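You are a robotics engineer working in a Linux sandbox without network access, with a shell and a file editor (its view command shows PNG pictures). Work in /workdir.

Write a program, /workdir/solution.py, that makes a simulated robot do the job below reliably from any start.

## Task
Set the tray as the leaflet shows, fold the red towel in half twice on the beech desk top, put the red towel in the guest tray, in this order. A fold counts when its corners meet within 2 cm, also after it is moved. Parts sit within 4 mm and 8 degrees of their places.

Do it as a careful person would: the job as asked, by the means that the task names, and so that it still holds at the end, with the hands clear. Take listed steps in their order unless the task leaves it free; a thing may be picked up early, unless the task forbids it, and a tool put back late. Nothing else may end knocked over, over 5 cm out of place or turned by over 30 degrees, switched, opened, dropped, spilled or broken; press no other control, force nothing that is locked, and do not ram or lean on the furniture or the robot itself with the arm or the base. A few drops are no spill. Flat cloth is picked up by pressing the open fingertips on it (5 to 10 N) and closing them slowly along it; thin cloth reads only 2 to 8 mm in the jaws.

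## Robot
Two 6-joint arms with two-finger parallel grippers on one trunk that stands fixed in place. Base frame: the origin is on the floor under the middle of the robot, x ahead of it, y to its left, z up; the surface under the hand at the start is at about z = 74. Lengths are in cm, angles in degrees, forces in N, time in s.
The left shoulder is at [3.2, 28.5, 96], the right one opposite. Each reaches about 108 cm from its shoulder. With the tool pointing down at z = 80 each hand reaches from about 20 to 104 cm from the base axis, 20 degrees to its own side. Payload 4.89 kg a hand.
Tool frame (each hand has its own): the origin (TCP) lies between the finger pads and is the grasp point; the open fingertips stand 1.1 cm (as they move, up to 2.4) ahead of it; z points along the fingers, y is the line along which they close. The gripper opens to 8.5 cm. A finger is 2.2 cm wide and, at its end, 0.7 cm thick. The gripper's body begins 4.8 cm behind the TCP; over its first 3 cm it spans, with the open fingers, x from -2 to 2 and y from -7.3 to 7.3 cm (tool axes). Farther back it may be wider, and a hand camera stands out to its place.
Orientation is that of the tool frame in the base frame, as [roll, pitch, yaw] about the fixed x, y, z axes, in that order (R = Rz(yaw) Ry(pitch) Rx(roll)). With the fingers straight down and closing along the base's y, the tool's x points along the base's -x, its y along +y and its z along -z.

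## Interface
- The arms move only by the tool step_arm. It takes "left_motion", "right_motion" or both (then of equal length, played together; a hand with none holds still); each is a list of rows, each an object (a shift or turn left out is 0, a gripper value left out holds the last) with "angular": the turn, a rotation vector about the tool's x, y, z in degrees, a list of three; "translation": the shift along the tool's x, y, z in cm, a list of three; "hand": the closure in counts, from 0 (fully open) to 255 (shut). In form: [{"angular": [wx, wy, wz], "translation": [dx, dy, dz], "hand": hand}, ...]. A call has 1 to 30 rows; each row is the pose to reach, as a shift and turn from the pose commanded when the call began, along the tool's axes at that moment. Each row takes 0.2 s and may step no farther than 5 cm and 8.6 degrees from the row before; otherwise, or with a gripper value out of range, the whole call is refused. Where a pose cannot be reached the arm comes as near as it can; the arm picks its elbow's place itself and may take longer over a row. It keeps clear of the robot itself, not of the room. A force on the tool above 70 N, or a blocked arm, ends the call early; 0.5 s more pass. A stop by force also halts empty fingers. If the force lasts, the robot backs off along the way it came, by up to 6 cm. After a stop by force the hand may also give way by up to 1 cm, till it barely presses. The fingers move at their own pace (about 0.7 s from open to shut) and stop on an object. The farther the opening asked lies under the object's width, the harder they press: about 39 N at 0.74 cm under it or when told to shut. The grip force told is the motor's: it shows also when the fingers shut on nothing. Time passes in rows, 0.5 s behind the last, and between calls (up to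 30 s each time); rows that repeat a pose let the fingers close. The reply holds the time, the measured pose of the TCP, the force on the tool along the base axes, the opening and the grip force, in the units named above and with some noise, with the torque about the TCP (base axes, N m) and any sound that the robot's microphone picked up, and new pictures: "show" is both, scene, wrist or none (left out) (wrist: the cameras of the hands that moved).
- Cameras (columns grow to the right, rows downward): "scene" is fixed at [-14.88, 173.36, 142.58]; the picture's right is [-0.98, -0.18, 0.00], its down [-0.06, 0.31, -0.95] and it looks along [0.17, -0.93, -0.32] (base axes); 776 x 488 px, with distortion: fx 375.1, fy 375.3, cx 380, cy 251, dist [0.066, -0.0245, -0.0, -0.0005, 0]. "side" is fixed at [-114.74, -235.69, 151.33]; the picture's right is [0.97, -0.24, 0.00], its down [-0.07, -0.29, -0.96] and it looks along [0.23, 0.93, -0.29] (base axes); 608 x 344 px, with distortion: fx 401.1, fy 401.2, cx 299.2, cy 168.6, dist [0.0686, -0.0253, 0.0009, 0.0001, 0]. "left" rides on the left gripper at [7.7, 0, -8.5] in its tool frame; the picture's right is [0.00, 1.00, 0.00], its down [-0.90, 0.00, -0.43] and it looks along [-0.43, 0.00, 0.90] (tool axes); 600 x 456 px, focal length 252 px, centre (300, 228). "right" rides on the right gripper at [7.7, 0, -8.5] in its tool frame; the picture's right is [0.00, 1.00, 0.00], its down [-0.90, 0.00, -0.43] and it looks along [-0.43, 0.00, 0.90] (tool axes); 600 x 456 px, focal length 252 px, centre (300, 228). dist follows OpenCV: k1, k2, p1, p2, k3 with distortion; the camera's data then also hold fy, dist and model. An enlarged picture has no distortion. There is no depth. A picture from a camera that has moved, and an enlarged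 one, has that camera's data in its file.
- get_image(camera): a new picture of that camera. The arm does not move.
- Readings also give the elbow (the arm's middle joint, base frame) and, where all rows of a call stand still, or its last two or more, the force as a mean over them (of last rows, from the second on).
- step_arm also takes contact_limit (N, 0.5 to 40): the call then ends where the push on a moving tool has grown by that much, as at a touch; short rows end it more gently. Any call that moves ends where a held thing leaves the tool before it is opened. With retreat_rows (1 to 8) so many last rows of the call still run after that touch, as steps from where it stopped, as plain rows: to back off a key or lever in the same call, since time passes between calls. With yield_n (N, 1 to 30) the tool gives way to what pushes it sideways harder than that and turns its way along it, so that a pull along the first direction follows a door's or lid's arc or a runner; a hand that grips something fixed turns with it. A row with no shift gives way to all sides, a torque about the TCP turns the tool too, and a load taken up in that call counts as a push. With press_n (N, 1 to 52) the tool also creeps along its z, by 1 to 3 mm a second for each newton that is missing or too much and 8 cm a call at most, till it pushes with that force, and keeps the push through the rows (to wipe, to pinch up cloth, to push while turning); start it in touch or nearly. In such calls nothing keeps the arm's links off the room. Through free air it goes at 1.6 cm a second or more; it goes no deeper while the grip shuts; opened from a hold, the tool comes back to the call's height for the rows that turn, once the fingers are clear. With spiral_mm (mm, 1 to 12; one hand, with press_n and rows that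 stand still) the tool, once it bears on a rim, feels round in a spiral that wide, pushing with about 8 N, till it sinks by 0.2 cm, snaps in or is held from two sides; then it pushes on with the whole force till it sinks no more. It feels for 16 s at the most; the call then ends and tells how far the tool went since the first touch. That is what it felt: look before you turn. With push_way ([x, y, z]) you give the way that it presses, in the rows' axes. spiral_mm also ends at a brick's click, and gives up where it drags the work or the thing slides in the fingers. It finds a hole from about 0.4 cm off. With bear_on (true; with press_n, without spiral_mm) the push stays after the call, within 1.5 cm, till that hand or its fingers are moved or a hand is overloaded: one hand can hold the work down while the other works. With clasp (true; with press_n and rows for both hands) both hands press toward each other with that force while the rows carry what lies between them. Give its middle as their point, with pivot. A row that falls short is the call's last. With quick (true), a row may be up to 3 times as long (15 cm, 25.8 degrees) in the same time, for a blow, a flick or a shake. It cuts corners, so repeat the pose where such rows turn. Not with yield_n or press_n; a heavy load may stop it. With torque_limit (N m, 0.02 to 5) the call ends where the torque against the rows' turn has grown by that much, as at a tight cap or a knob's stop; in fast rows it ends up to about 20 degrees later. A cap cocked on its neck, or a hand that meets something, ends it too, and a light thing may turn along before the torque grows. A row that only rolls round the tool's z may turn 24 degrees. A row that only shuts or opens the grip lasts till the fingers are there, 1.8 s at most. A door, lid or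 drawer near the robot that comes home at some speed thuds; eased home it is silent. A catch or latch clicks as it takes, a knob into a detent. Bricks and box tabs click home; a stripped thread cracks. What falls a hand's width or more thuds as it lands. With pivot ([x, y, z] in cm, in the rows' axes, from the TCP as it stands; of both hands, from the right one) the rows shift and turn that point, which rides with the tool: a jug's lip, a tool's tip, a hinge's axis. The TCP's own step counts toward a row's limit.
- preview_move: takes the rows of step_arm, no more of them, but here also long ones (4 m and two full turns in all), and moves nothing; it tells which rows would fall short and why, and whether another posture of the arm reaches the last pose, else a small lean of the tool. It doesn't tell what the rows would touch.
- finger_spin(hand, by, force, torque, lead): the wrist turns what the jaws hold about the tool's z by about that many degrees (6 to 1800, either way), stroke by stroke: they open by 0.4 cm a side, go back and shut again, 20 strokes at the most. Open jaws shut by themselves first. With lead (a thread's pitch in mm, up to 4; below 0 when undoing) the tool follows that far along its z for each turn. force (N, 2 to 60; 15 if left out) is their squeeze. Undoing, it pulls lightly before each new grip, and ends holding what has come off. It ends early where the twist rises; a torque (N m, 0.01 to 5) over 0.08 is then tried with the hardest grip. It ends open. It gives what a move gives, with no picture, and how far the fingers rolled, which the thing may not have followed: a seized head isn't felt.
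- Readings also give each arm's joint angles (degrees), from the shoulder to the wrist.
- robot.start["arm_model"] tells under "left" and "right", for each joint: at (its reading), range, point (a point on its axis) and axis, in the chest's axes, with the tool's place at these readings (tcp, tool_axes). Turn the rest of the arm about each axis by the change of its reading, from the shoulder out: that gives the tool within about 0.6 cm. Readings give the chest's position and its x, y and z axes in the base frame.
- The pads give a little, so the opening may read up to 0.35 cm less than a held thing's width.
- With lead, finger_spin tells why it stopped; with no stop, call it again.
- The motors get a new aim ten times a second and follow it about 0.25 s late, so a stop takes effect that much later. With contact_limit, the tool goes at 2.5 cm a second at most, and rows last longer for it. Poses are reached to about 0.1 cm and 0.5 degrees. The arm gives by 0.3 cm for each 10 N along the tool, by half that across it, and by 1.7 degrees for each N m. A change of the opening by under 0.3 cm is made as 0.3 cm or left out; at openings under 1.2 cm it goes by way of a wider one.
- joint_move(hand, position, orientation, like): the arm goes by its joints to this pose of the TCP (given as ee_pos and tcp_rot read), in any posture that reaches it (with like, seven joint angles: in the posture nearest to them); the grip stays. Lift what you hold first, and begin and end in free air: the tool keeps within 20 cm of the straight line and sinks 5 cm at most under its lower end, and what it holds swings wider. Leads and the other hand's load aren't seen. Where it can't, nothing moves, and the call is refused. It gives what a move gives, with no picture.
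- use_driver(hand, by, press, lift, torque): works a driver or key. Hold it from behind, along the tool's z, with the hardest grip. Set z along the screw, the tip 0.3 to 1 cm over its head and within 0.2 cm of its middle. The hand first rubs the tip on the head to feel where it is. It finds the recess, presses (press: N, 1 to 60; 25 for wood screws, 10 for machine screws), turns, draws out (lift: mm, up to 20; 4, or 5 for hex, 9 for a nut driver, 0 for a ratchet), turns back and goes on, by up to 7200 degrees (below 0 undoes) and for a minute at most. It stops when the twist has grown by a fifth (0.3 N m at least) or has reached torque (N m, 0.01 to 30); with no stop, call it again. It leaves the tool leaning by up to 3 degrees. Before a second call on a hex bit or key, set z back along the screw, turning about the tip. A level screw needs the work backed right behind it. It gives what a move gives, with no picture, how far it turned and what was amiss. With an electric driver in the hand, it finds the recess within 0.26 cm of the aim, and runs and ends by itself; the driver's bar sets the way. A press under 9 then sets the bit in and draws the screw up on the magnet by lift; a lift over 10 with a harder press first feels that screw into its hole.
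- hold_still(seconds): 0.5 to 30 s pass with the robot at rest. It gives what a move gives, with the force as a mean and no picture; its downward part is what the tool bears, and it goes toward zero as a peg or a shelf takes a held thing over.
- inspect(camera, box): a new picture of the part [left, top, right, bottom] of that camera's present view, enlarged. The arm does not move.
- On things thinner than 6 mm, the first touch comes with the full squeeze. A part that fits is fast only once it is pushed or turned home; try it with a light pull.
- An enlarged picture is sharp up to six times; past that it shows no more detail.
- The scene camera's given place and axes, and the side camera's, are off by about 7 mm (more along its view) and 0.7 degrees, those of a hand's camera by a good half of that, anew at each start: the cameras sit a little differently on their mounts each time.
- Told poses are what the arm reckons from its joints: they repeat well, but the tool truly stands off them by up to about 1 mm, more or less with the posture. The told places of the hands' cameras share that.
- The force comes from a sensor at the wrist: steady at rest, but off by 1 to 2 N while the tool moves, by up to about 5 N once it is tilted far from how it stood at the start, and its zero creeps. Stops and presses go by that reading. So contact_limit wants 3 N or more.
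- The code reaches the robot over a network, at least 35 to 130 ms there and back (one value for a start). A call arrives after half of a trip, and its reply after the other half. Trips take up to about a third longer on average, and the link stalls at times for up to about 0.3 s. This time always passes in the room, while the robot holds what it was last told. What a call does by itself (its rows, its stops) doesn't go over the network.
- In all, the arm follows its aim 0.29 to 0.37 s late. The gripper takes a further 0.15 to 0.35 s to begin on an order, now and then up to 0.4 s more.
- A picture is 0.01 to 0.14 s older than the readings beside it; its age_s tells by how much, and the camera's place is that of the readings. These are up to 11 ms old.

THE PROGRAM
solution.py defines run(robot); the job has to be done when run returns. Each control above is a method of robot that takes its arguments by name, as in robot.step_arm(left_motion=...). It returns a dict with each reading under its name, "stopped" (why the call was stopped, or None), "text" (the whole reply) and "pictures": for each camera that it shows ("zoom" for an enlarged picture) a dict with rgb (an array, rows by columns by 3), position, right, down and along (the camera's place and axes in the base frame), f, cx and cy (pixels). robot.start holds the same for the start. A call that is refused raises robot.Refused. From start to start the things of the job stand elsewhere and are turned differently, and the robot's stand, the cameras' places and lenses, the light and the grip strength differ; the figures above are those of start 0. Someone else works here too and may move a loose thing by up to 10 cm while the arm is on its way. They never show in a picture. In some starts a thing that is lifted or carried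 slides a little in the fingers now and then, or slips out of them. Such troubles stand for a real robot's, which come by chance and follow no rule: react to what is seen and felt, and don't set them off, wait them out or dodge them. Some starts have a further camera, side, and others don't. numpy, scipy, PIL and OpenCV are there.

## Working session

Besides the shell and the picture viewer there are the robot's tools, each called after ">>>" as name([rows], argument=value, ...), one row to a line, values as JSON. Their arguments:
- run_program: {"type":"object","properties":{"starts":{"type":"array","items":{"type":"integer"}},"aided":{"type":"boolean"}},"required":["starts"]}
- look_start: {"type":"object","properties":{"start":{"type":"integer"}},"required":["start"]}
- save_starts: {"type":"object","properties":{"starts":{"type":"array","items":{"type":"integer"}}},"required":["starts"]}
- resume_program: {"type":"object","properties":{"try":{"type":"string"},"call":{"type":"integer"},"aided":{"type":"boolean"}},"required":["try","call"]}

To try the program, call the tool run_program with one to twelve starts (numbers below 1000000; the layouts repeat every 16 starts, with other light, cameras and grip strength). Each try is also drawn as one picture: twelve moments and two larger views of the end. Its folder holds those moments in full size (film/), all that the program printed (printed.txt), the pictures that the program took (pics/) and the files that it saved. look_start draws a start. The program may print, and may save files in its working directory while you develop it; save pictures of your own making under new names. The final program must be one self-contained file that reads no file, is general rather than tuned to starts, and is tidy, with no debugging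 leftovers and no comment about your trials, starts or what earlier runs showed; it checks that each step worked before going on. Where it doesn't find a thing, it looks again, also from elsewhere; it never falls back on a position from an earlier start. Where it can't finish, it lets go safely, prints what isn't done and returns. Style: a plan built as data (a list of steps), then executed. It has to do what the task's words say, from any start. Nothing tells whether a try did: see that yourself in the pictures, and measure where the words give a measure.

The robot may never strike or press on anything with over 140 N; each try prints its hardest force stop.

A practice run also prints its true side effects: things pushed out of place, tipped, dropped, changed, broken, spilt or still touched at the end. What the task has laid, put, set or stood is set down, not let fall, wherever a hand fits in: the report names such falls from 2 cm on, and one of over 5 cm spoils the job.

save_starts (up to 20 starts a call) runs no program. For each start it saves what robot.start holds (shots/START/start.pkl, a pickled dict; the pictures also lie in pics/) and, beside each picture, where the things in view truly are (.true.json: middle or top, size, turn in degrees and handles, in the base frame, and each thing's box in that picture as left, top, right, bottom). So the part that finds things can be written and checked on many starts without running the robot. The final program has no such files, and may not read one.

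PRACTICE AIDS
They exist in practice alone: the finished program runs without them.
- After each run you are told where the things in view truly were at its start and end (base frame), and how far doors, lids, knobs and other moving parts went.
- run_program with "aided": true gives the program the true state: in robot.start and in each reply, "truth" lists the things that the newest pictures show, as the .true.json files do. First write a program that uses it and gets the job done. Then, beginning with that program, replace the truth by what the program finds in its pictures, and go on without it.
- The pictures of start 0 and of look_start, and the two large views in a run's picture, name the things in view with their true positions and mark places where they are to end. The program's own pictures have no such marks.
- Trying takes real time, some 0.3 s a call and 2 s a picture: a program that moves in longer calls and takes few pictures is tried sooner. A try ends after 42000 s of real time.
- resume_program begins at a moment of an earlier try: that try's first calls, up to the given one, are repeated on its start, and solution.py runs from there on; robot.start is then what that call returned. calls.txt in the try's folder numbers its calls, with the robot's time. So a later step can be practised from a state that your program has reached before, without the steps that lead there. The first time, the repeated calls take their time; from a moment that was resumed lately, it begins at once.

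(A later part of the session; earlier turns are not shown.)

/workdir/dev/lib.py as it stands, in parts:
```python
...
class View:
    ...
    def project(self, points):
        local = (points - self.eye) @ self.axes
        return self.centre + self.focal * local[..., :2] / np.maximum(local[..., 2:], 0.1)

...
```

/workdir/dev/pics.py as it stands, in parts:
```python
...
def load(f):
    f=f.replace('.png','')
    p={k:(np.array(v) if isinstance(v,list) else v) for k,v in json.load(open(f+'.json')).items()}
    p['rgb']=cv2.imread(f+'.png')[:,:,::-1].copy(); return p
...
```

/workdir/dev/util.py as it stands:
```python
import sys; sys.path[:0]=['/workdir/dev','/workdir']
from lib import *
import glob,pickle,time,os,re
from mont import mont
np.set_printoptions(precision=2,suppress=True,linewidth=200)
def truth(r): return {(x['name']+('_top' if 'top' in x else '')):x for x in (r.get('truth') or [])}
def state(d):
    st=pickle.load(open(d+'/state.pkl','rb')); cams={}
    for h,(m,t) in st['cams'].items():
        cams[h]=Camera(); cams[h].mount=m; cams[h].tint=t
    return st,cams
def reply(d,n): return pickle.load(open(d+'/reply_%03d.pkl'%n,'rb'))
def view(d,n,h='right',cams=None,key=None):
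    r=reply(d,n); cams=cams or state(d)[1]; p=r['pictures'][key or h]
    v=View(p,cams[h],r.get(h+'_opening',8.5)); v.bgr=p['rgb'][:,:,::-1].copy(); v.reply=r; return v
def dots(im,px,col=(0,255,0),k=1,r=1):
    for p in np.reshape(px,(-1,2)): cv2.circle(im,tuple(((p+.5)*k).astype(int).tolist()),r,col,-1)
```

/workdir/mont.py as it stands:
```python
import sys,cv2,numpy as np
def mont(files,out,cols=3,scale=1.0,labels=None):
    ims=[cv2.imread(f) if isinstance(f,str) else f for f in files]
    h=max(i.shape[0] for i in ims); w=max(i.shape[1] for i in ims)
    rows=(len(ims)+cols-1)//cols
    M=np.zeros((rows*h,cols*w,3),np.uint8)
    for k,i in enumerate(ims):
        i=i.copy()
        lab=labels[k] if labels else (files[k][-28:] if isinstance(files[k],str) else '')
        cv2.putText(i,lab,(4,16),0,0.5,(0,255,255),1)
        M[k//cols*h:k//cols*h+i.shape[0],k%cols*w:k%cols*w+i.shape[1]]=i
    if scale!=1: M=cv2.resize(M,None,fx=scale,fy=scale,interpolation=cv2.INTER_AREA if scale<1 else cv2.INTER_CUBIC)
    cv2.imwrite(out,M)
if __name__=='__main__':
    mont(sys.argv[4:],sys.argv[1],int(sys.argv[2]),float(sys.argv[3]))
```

View /workdir/view/a.png

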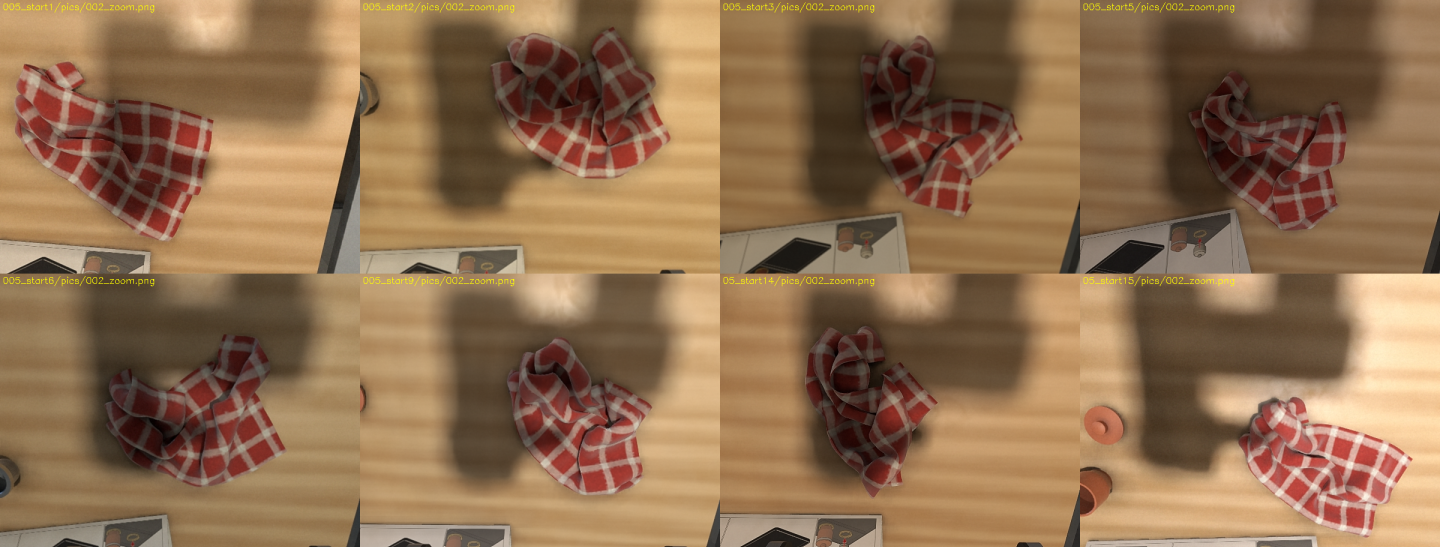

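View /workdir/start0/pics/000_scene.png

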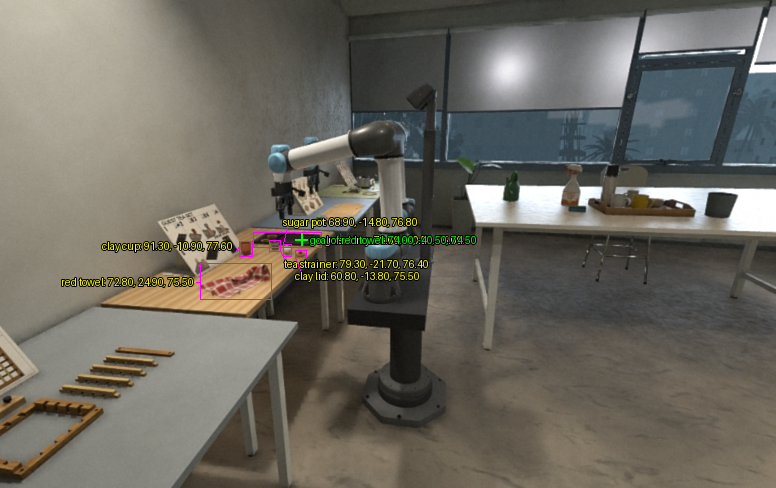

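```bash
cd /workdir && cut -c1-190 runs/006_start2/log.txt | sed -n 1,200p | awk 'NR>8' | head -110
```

```text
#9 55s step_arm t=25.8 | r8 [61.9, -41.87, 101.93] [179.9, 0.3, 179.9] F[-0.2, -0.1, 0.0] o8.51 
#10 61s step_arm t=29.1 | l13 [78.87, -3.3, 93.01] [-179.9, 0.1, 89.9] F[0.6, -0.1, -0.2] o8.51 show=wrist
#11 69s step_arm t=33.7 | l19 [78.85, -3.28, 94.98] [179.9, 0.1, -139.9] F[0.3, 0.0, 0.5] o8.51 show=wrist
#12 75s step_arm t=36.8 | l12 [61.91, 42.01, 101.77] [-179.8, 0.3, -179.9] F[0.8, -0.5, 0.6] o8.51 
desk 73.9563 {'clay cup': [91.98, -15.71, 73.96], 'clay lid': [73.99, -17.99, 73.96], 'tea strainer': [73.69, -0.63, 73.96], 'sugar pot': [87.99, -7.66, 73.96], 'large ring': [92.03, -40.02,
#13 129s step_arm t=48.6 | r12 [91.93, -15.85, 84.63] [-179.6, 0.1, 170.1] F[-0.1, 0.1, 0.5] o8.51 show=wrist
#14 133s step_arm t=49.8 | r2 [92.03, -15.66, 84.73] [179.8, 0.0, 169.6] F[-0.4, 0.1, 0.4] o8.51 
#15 141s step_arm t=52.5 | r2 [92.02, -15.67, 79.92] [179.9, -0.1, 170.1] F[-0.7, 0.3, 1.1] o8.51 contact_limit=6.0 show=wrist
#16 148s step_arm t=54.4 | r2 [92.03, -15.67, 79.95] [179.9, 0.0, 170.1] F[-0.5, 0.7, 1.2] o5.76 
#17 160s step_arm t=56.8 | r8 [90.56, -32.56, 83.2] [-179.6, 0.2, -180.0] F[0.2, 0.0, -0.4] o5.76 show=wrist
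   base large ring [ 92.03 -40.    74.46] was [ 92.03 -40.02  74.46] share 0.59
   held clay cup [0.14 0.12 5.93] was [0.03 0.03 5.99] tilt [-0.4 -0.3] share 0.59
#18 169s step_arm t=58.7 | r5 [92.2, -40.14, 81.76] [179.9, 0.1, 180.0] F[-0.1, 0.0, -0.2] o5.76 show=wrist
   held clay cup [0.03 0.11 5.99] was [0.14 0.12 5.93] tilt [ 0. -0.] share 0.71
#19 175s step_arm t=60.0 | r2 [92.08, -40.02, 81.98] [180.0, -0.5, -180.0] F[-0.3, -0.3, -0.5] o5.76 show=wrist
   held clay cup [0.08 0.13 5.95] was [0.03 0.11 5.99] tilt [-0.8  0.1] share 0.61
#20 182s step_arm t=61.2 | r2 [92.11, -40.14, 81.96] [179.9, 0.1, -180.0] F[-0.1, 0.2, -0.1] o5.76 show=wrist
   held clay cup [0.09 0.12 5.97] was [0.08 0.13 5.95] tilt [-0.1  0.1] share 0.62
#21 193s step_arm t=63.8 | r9 [92.12, -40.14, 80.46] [179.9, 0.1, -180.0] F[-0.4, -0.2, 0.8] o5.76 contact_limit=4.0 STOP stopped in row 9 (right hand): the force on the tool changed by as m
   seat error [-0.01 -0.02  0.03  0.    0.1   0.1 ]
#22 198s step_arm t=65.5 | r2 [92.11, -40.15, 80.46] [179.9, 0.1, -180.0] F[-0.4, -0.1, 0.5] o7.64 
#23 204s step_arm t=67.0 | r4 [92.12, -40.16, 86.2] [179.9, 0.1, -180.0] F[-0.5, 0.3, 0.2] o7.64 show=wrist
   seated? clay cup [-0.15 -0.07  0.11] tilt [-1.2  0.1] share 0.93
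#24 212s step_arm t=70.3 | r12 [73.55, -0.63, 84.64] [179.9, 0.1, -180.0] F[-0.3, 0.1, 0.3] o8.51 show=wrist
#25 215s step_arm t=71.4 | r2 [73.72, -0.62, 84.78] [180.0, -0.3, -180.0] F[-0.1, 0.1, 0.6] o8.51 
#26 225s step_arm t=74.1 | r2 [73.71, -0.6, 80.03] [179.9, 0.0, 180.0] F[-0.1, 0.0, 0.3] o8.51 contact_limit=6.0 show=wrist
#27 231s step_arm t=75.8 | r2 [73.71, -0.59, 80.06] [-179.6, 0.1, -180.0] F[-0.1, 0.1, 1.0] o5.79 
#28 249s step_arm t=80.0 | r17 [90.63, -32.57, 89.14] [179.9, 0.0, -179.9] F[-0.2, 0.4, 0.3] o5.79 show=wrist
   base clay cup [ 92.14 -40.04  74.46] was [ 92.03 -40.    74.46] share 0.47
   held tea strainer [-0.1   0.07  6.16] was [0.04 0.05 6.1 ] tilt [0.9 0.1] share 0.77
#29 258s step_arm t=81.8 | r5 [92.05, -40.18, 88.48] [-180.0, 0.0, -180.0] F[-0.3, 0.1, 0.7] o5.79 show=wrist
   held tea strainer [-0.05  0.03  6.15] was [-0.1   0.07  6.16] tilt [ 0.5 -0.8] share 0.74
#30 268s step_arm t=84.2 | r1 [92.07, -40.02, 84.67] [-180.0, 0.0, -180.0] F[-0.2, -0.3, 0.5] o5.79 contact_limit=5.0
#31 277s step_arm t=86.2 | r6 [92.13, -40.0, 83.74] [-180.0, 0.0, -180.0] F[0.1, 0.3, 1.2] o5.79 contact_limit=4.0 STOP stopped in row 6 (right hand): the force on the tool changed by as muc
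   seat error [ 0.04  0.07 -0.06  0.    0.   -0.  ]
#32 284s step_arm t=88.1 | r2 [92.13, -40.01, 83.75] [-180.0, 0.0, -180.0] F[0.3, 0.1, 0.6] o7.60 
#33 288s step_arm t=89.4 | r3 [92.09, -40.02, 87.0] [-180.0, 0.0, -180.0] F[-0.1, 0.1, 0.1] o7.60 show=wrist
   seated? tea strainer [-0.09  0.11  0.03] tilt [0.1 0.1] share 0.85
#34 295s step_arm t=91.8 | r8 [73.95, -17.93, 85.25] [-180.0, 0.1, -179.9] F[0.0, 0.1, 1.1] o8.51 show=wrist
#35 298s step_arm t=93.0 | r2 [73.97, -18.05, 85.15] [-180.0, 0.0, -179.9] F[-0.1, 0.5, 1.1] o5.00 
#36 309s step_arm t=96.7 | r2 [74.0, -17.97, 77.81] [-180.0, 0.0, -179.9] F[0.0, 0.6, 1.0] o5.00 contact_limit=6.0 show=wrist
#37 314s step_arm t=98.8 | r2 [73.99, -17.97, 77.82] [-180.0, 0.1, 179.6] F[-0.1, 0.5, 0.8] o1.96 
#38 326s step_arm t=102.0 | r12 [90.79, -32.5, 87.79] [180.0, -0.1, -179.9] F[-0.3, 0.1, 0.0] o1.96 show=wrist
   base tea strainer [ 92.1  -39.94  77.66] was [ 92.14 -40.04  77.66] share 0.85
   held clay lid [0.02 0.07 3.88] was [0.05 0.01 3.86] tilt [-0.2 -1.1] share 0.48
#39 333s step_arm t=103.8 | r5 [92.11, -40.03, 87.18] [180.0, -0.1, -179.9] F[-0.1, -0.1, 0.3] o1.96 show=wrist
   held clay lid [0.14 0.05 3.8 ] was [0.02 0.07 3.88] tilt [ 0.  -0.9] share 0.39
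#40 338s step_arm t=105.1 | r2 [92.27, -39.98, 87.0] [180.0, -0.1, -179.9] F[-0.2, -0.2, 0.2] o1.96 show=wrist
   held clay lid [0.   0.11 3.88] was [0.14 0.05 3.8 ] tilt [ 0.1 -0.4] share 0.41
#41 344s step_arm t=106.3 | r2 [92.13, -40.01, 87.16] [180.0, -0.1, -179.9] F[0.2, 0.1, 0.1] o1.96 show=wrist
   held clay lid [0.12 0.05 3.82] was [0.   0.11 3.88] tilt [-0.  -0.9] share 0.39
#42 352s step_arm t=108.8 | r8 [92.23, -40.0, 85.71] [179.9, 0.4, 179.5] F[-0.1, -0.2, 1.3] o1.96 contact_limit=4.0 STOP stopped in row 8 (right hand): the force on the tool changed by as mu
   seat error [ 0.   -0.01 -0.07 -0.5   0.4   0.1 ]
#43 357s step_arm t=110.5 | r2 [92.23, -39.99, 85.7] [180.0, 0.4, 179.6] F[-0.2, 0.0, 0.9] o3.80 
#44 361s step_arm t=111.8 | r3 [92.22, -40.0, 89.76] [180.0, 0.4, 179.6] F[-0.3, -0.5, 0.7] o3.80 show=wrist
   seated? clay lid [-0.04  0.02  0.07] tilt [-0.9  0. ] share 0.81
#45 370s step_arm t=114.6 | r10 [87.78, -7.65, 85.08] [-180.0, -0.1, 130.1] F[-0.1, 0.4, 0.6] o8.51 show=wrist
#46 373s step_arm t=115.8 | r2 [88.11, -7.58, 84.93] [-180.0, -0.1, 130.1] F[-0.2, 0.1, 0.8] o7.45 
#47 380s step_arm t=119.3 | r2 [88.1, -7.67, 78.07] [-180.0, -0.1, 130.1] F[-0.1, 0.2, 0.6] o7.45 contact_limit=6.0 show=wrist
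#48 387s step_arm t=121.3 | r2 [88.1, -7.67, 78.06] [-180.0, -0.1, 130.1] F[-0.4, 0.2, 0.7] o4.35 
#49 395s step_arm t=124.0 | r9 [96.63, -24.71, 81.23] [179.9, 0.4, 130.1] F[0.0, 0.4, 0.1] o4.35 show=wrist
   base small ring [ 92.08 -30.48  74.46] was [ 92.02 -30.5   74.46] share 0.62
   held sugar pot [-0.29  0.3   5.62] was [0.07 0.   4.1 ] tilt [12.5 -5.1] share 0.29
#50 404s step_arm t=125.8 | r5 [92.28, -30.4, 80.19] [179.9, -0.2, 129.6] F[0.1, 0.3, 0.1] o4.35 show=wrist
   held sugar pot [-0.04  0.1   3.29] was [0.07 0.   4.1 ] tilt [ 12.1 -13.5] share 0.40
#51 412s step_arm t=127.5 | r4 [92.63, -31.28, 79.0] [-179.0, -18.0, 129.9] F[0.4, 0.5, -0.3] o4.35 show=wrist
   held sugar pot [-0.1  -0.17  2.9 ] was [-0.04  0.1   3.29] tilt [ 0.4 -9.4] share 0.35
#52 422s step_arm t=129.0 | r3 [92.8, -31.5, 78.82] [174.4, -25.7, 131.4] F[0.5, 0.5, 2.7] o4.35 show=wrist
   held sugar pot [ 0.01 -0.2   2.95] was [-0.1  -0.17  2.9 ] tilt [-1.4  1.8] share 0.35
#53 431s step_arm t=130.2 | r10 [92.8, -31.49, 78.82] [174.3, -25.6, 131.4] F[0.4, 0.5, 1.5] o4.35 contact_limit=4.0 STOP stopped in row 3 (right hand): the force on the tool changed by as m
   seat error [-0.07  0.01  1.7   0.1   0.05  0.14]
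#54 501s step_arm t=140.1 | r2 [92.54, -30.95, 78.78] [174.4, -25.5, 132.8] F[0.0, -1.1, 1.0] o4.35 press_n=8.0 spiral_mm=5.0 STOP stopped in row 2 (right hand): it sank and bears again, or 
#55 510s step_arm t=142.1 | r2 [92.53, -30.92, 78.78] [174.4, -25.5, 132.8] F[0.4, 0.6, 0.1] o6.16 
#56 515s step_arm t=143.4 | r4 [92.3, -31.01, 83.61] [173.9, -25.2, 133.0] F[0.4, 0.7, 0.5] o6.16 show=wrist TEXT right hand out of reach, approached as far as the arm can: row 3 (row 3: joi
   seated? sugar pot [-0.59 -0.15  1.33] tilt [-8.4 -4.2] share 0.53
#57 520s step_arm t=144.9 | r3 [88.85, -31.39, 90.99] [173.9, -25.2, 133.0] F[0.5, 0.3, 0.4] o6.16 
#58 528s step_arm t=147.4 | r9 [77.99, -22.89, 109.87] [180.0, 0.0, 179.8] F[-0.3, 0.2, 0.4] o8.51 show=wrist
#59 534s step_arm t=149.4 | r6 [74.01, -3.97, 109.93] [-179.6, -0.1, -160.0] F[-0.2, 0.0, 0.3] o8.51 show=wrist
#60 544s step_arm t=152.7 | r12 [63.97, -26.19, 84.9] [179.9, -0.2, 130.1] F[0.2, -0.3, 1.0] o8.51 show=wrist
#61 549s step_arm t=154.5 | r2 [63.06, -25.93, 84.91] [179.9, -0.2, 130.2] F[-0.1, 0.0, 0.6] o7.45 
#62 560s step_arm t=158.0 | r2 [63.02, -26.03, 78.13] [-179.9, 0.2, 129.6] F[0.2, -0.4, 0.9] o7.45 contact_limit=6.0 show=wrist
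#63 564s step_arm t=159.4 | r1 [63.01, -26.03, 78.13] [-179.9, 0.2, 129.6] F[0.1, 0.2, 0.7] o8.51 
#64 569s step_arm t=160.9 | r4 [62.97, -26.04, 90.98] [-179.9, 0.2, 129.6] F[0.2, 0.0, 0.5] o8.51 
#65 577s step_arm t=163.2 | r8 [77.99, -22.96, 109.92] [180.0, 0.2, -179.9] F[-0.4, 0.0, 0.6] o8.51 show=wrist
#66 583s step_arm t=165.2 | r6 [74.04, -3.99, 109.97] [-179.9, -0.2, -160.1] F[-0.3, 0.4, 0.7] o8.51 show=wrist
#67 594s step_arm t=168.5 | r12 [94.28, -26.18, 84.93] [179.9, -0.2, 130.2] F[-0.3, 0.0, 0.6] o8.51 show=wrist
#68 597s step_arm t=169.5 | r1 [94.29, -26.17, 84.93] [179.9, -0.2, 130.2] F[-0.5, 0.0, 0.8] o8.51 
#69 601s step_arm t=170.8 | r3 [93.29, -26.36, 90.93] [179.8, -0.2, 130.2] F[-0.3, -0.1, 0.1] o8.51 
#70 608s step_arm t=173.2 | r8 [78.02, -22.96, 110.01] [-179.9, 0.2, 179.8] F[-0.3, 0.5, 0.5] o8.51 show=wrist
#71 615s step_arm t=175.1 | r6 [73.92, -3.91, 109.91] [-179.9, -0.3, -159.9] F[-0.4, -0.1, 0.6] o8.51 show=wrist
#72 625s step_arm t=178.4 | r12 [63.77, -26.22, 84.9] [-180.0, 0.0, 130.1] F[-0.2, 0.3, 1.0] o8.51 show=wrist
#73 629s step_arm t=179.6 | r2 [62.95, -25.95, 84.98] [-180.0, 0.0, 130.1] F[-0.4, 0.3, 0.9] o7.45 
#74 640s step_arm t=183.1 | r2 [62.93, -25.96, 78.09] [-180.0, 0.0, 130.1] F[-0.1, 0.2, 0.9] o7.45 contact_limit=6.0 show=wrist
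#75 644s step_arm t=184.5 | r1 [62.93, -25.96, 78.09] [180.0, 0.0, 129.6] F[-0.3, 0.3, 0.7] o8.51 
#76 648s step_arm t=186.0 | r4 [62.84, -25.93, 90.9] [180.0, 0.0, 129.6] F[0.1, 0.2, 0.3] o8.51 
#77 655s step_arm t=188.4 | r8 [78.01, -23.11, 109.99] [179.9, -0.1, -179.7] F[-0.5, 0.1, 0.0] o8.51 show=wrist
#78 663s step_arm t=190.3 | r6 [74.05, -3.97, 109.99] [-179.9, 0.2, -160.1] F[-0.5, -0.3, 0.6] o8.51 show=wrist
#79 673s step_arm t=193.6 | r12 [63.96, -26.19, 84.93] [180.0, 0.0, 130.0] F[-0.2, 0.3, 0.7] o8.51 show=wrist
#80 676s step_arm t=194.8 | r2 [62.91, -26.07, 84.93] [180.0, 0.0, 130.0] F[-0.1, 0.0, 0.8] o7.45 
#81 687s step_arm t=198.3 | r2 [62.91, -26.08, 78.13] [180.0, 0.0, 130.0] F[0.0, 0.0, 0.8] o7.45 contact_limit=6.0 show=wrist
#82 691s step_arm t=199.7 | r1 [62.9, -26.08, 78.13] [180.0, 0.0, 130.0] F[0.0, 0.2, 1.0] o8.51 
#83 697s step_arm t=201.2 | r4 [62.86, -26.1, 90.92] [180.0, 0.0, 130.0] F[-0.5, 0.4, 0.7] o8.51 
#84 705s step_arm t=203.5 | r8 [78.04, -23.13, 109.97] [179.9, -0.1, 179.9] F[0.1, 0.4, 0.6] o8.51 show=wrist
#85 711s step_arm t=205.5 | r6 [74.0, -3.95, 109.98] [179.9, -0.1, -159.8] F[-0.1, 0.0, 0.5] o8.51 show=wrist
#86 720s step_arm t=208.6 | r11 [61.97, -42.05, 101.92] [179.7, 0.2, -179.9] F[-0.1, 0.7, 0.4] o8.51 show=wrist
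```

```bash
cd /workdir && cat > dev/t6.py <<'E'
from util import *
d='/workdir/runs/006_start2'
ims=[];lab=[]
for n in (13,15,17,18,23,26,28,29,36,38,39,44,45,47,49,50):
    v=view(d,n); ims.append(v.bgr); lab.append(str(n))
mont(ims,'/workdir/view/a.png',4,0.75,lab)
E
python dev/t6.py
```

```text
(no output)
```

View /workdir/view/a.png

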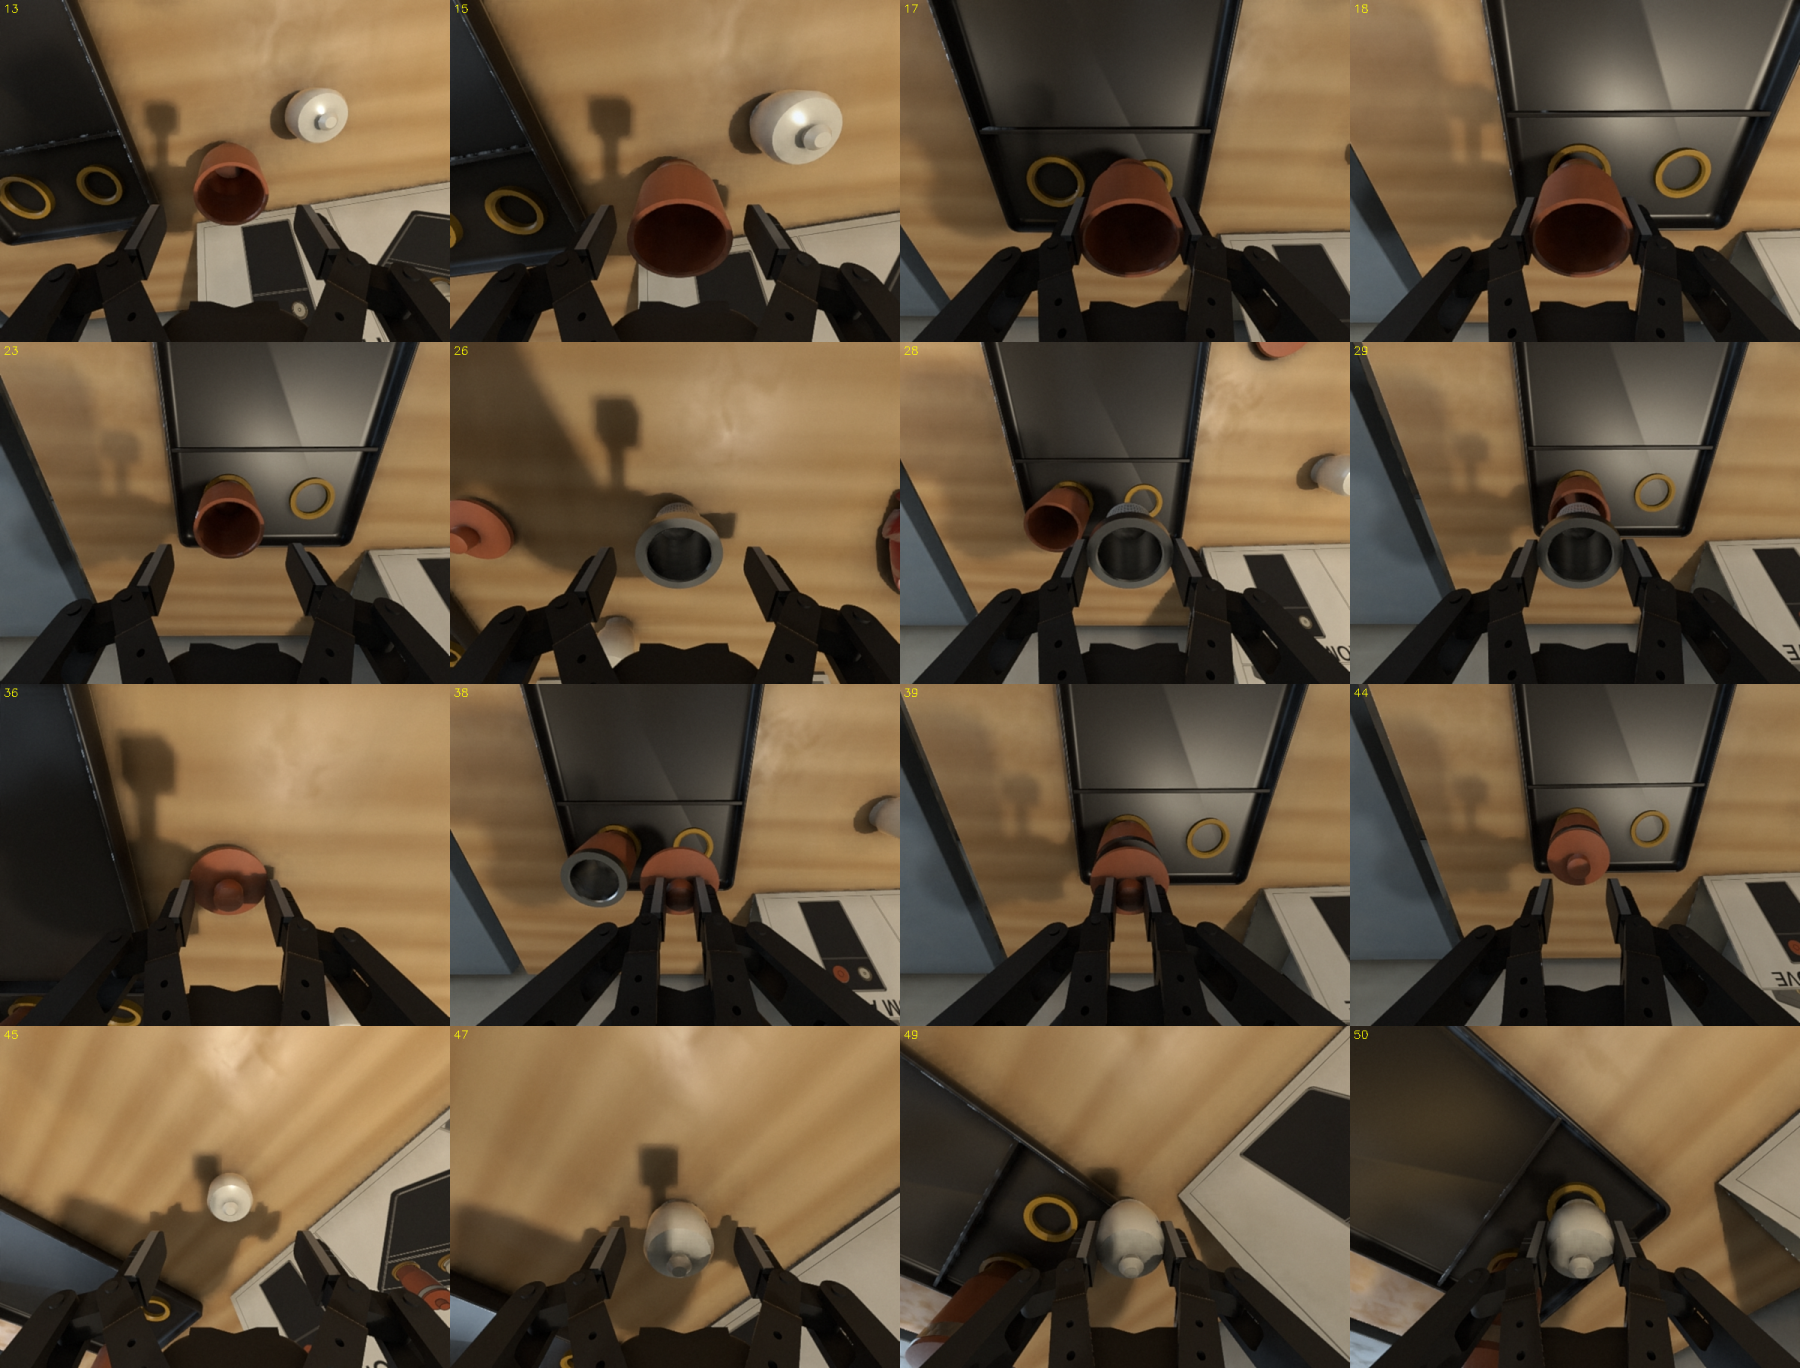

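```bash
cd /workdir && cat > dev/t6.py <<'E'
from util import *
import json
def tr(s):
    return {x['name']:x for x in json.load(open(f'/workdir/shots/{s}/pics/000_left.true.json'))['things']}
prof={'sugar pot':[(1.5,0),(1.55,.5),(2.2,1.3),(2.2,3.8),(1.94,4.3),(0.6,5.6)],'clay cup':[(2.0,0),(2.0,0.8),(2.9,2.2),(2.9,7.2)],'tea strainer':[(1.6,0),(2.15,4.2),(2.9,4.9)],'clay lid':[(2.9,0.6),(2.9,1.1),(1,2.8)]}
ims=[];lab=[]
d='/workdir/runs/006_start2'
for n,name in ((13,'sugar pot'),(15,'sugar pot'),(45,'sugar pot'),(47,'sugar pot'),(6,'sugar pot'),(7,'sugar pot'),(13,'clay cup'),(15,'clay cup'),(7,'clay cup'),(24,'tea strainer'),(26,'tea strainer'),(7,'tea strainer')):
    try: v=view(d,n)
    except Exception as e: print(n,e); continue
    c=np.array(tr(2)[name]['centre']); c[2]=74
    a=np.linspace(0,2*np.pi,60); px=v.project(c+[0,0,3])
    R=int(5.5*v.focal/np.linalg.norm(c+[0,0,3]-v.eye)); k=200/R
    M=np.array([[k,0,200-k*px[0]],[0,k,200-k*px[1]]]); im=cv2.warpAffine(v.bgr,M,(400,400),flags=cv2.INTER_CUBIC)
    for r,z in prof[name]:
        p=v.project(c+np.stack([r*np.cos(a),r*np.sin(a),0*a+z],-1))
        for q in p@M[:,:2].T+M[:,2]: cv2.circle(im,tuple(q.round().astype(int).tolist()),0,(0,255,0),-1)
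    ims.append(im);lab.append(f'{n} {name}')
mont(ims,'/workdir/view/a.png',4,1.0,lab)
E
python dev/t6.py; ls runs/006_start2/*.pkl | head -8
```

```text
runs/006_start2/reply_001.pkl
runs/006_start2/reply_006.pkl
runs/006_start2/reply_007.pkl
runs/006_start2/reply_008.pkl
runs/006_start2/reply_010.pkl
runs/006_start2/reply_011.pkl
runs/006_start2/reply_013.pkl
runs/006_start2/reply_015.pkl
```

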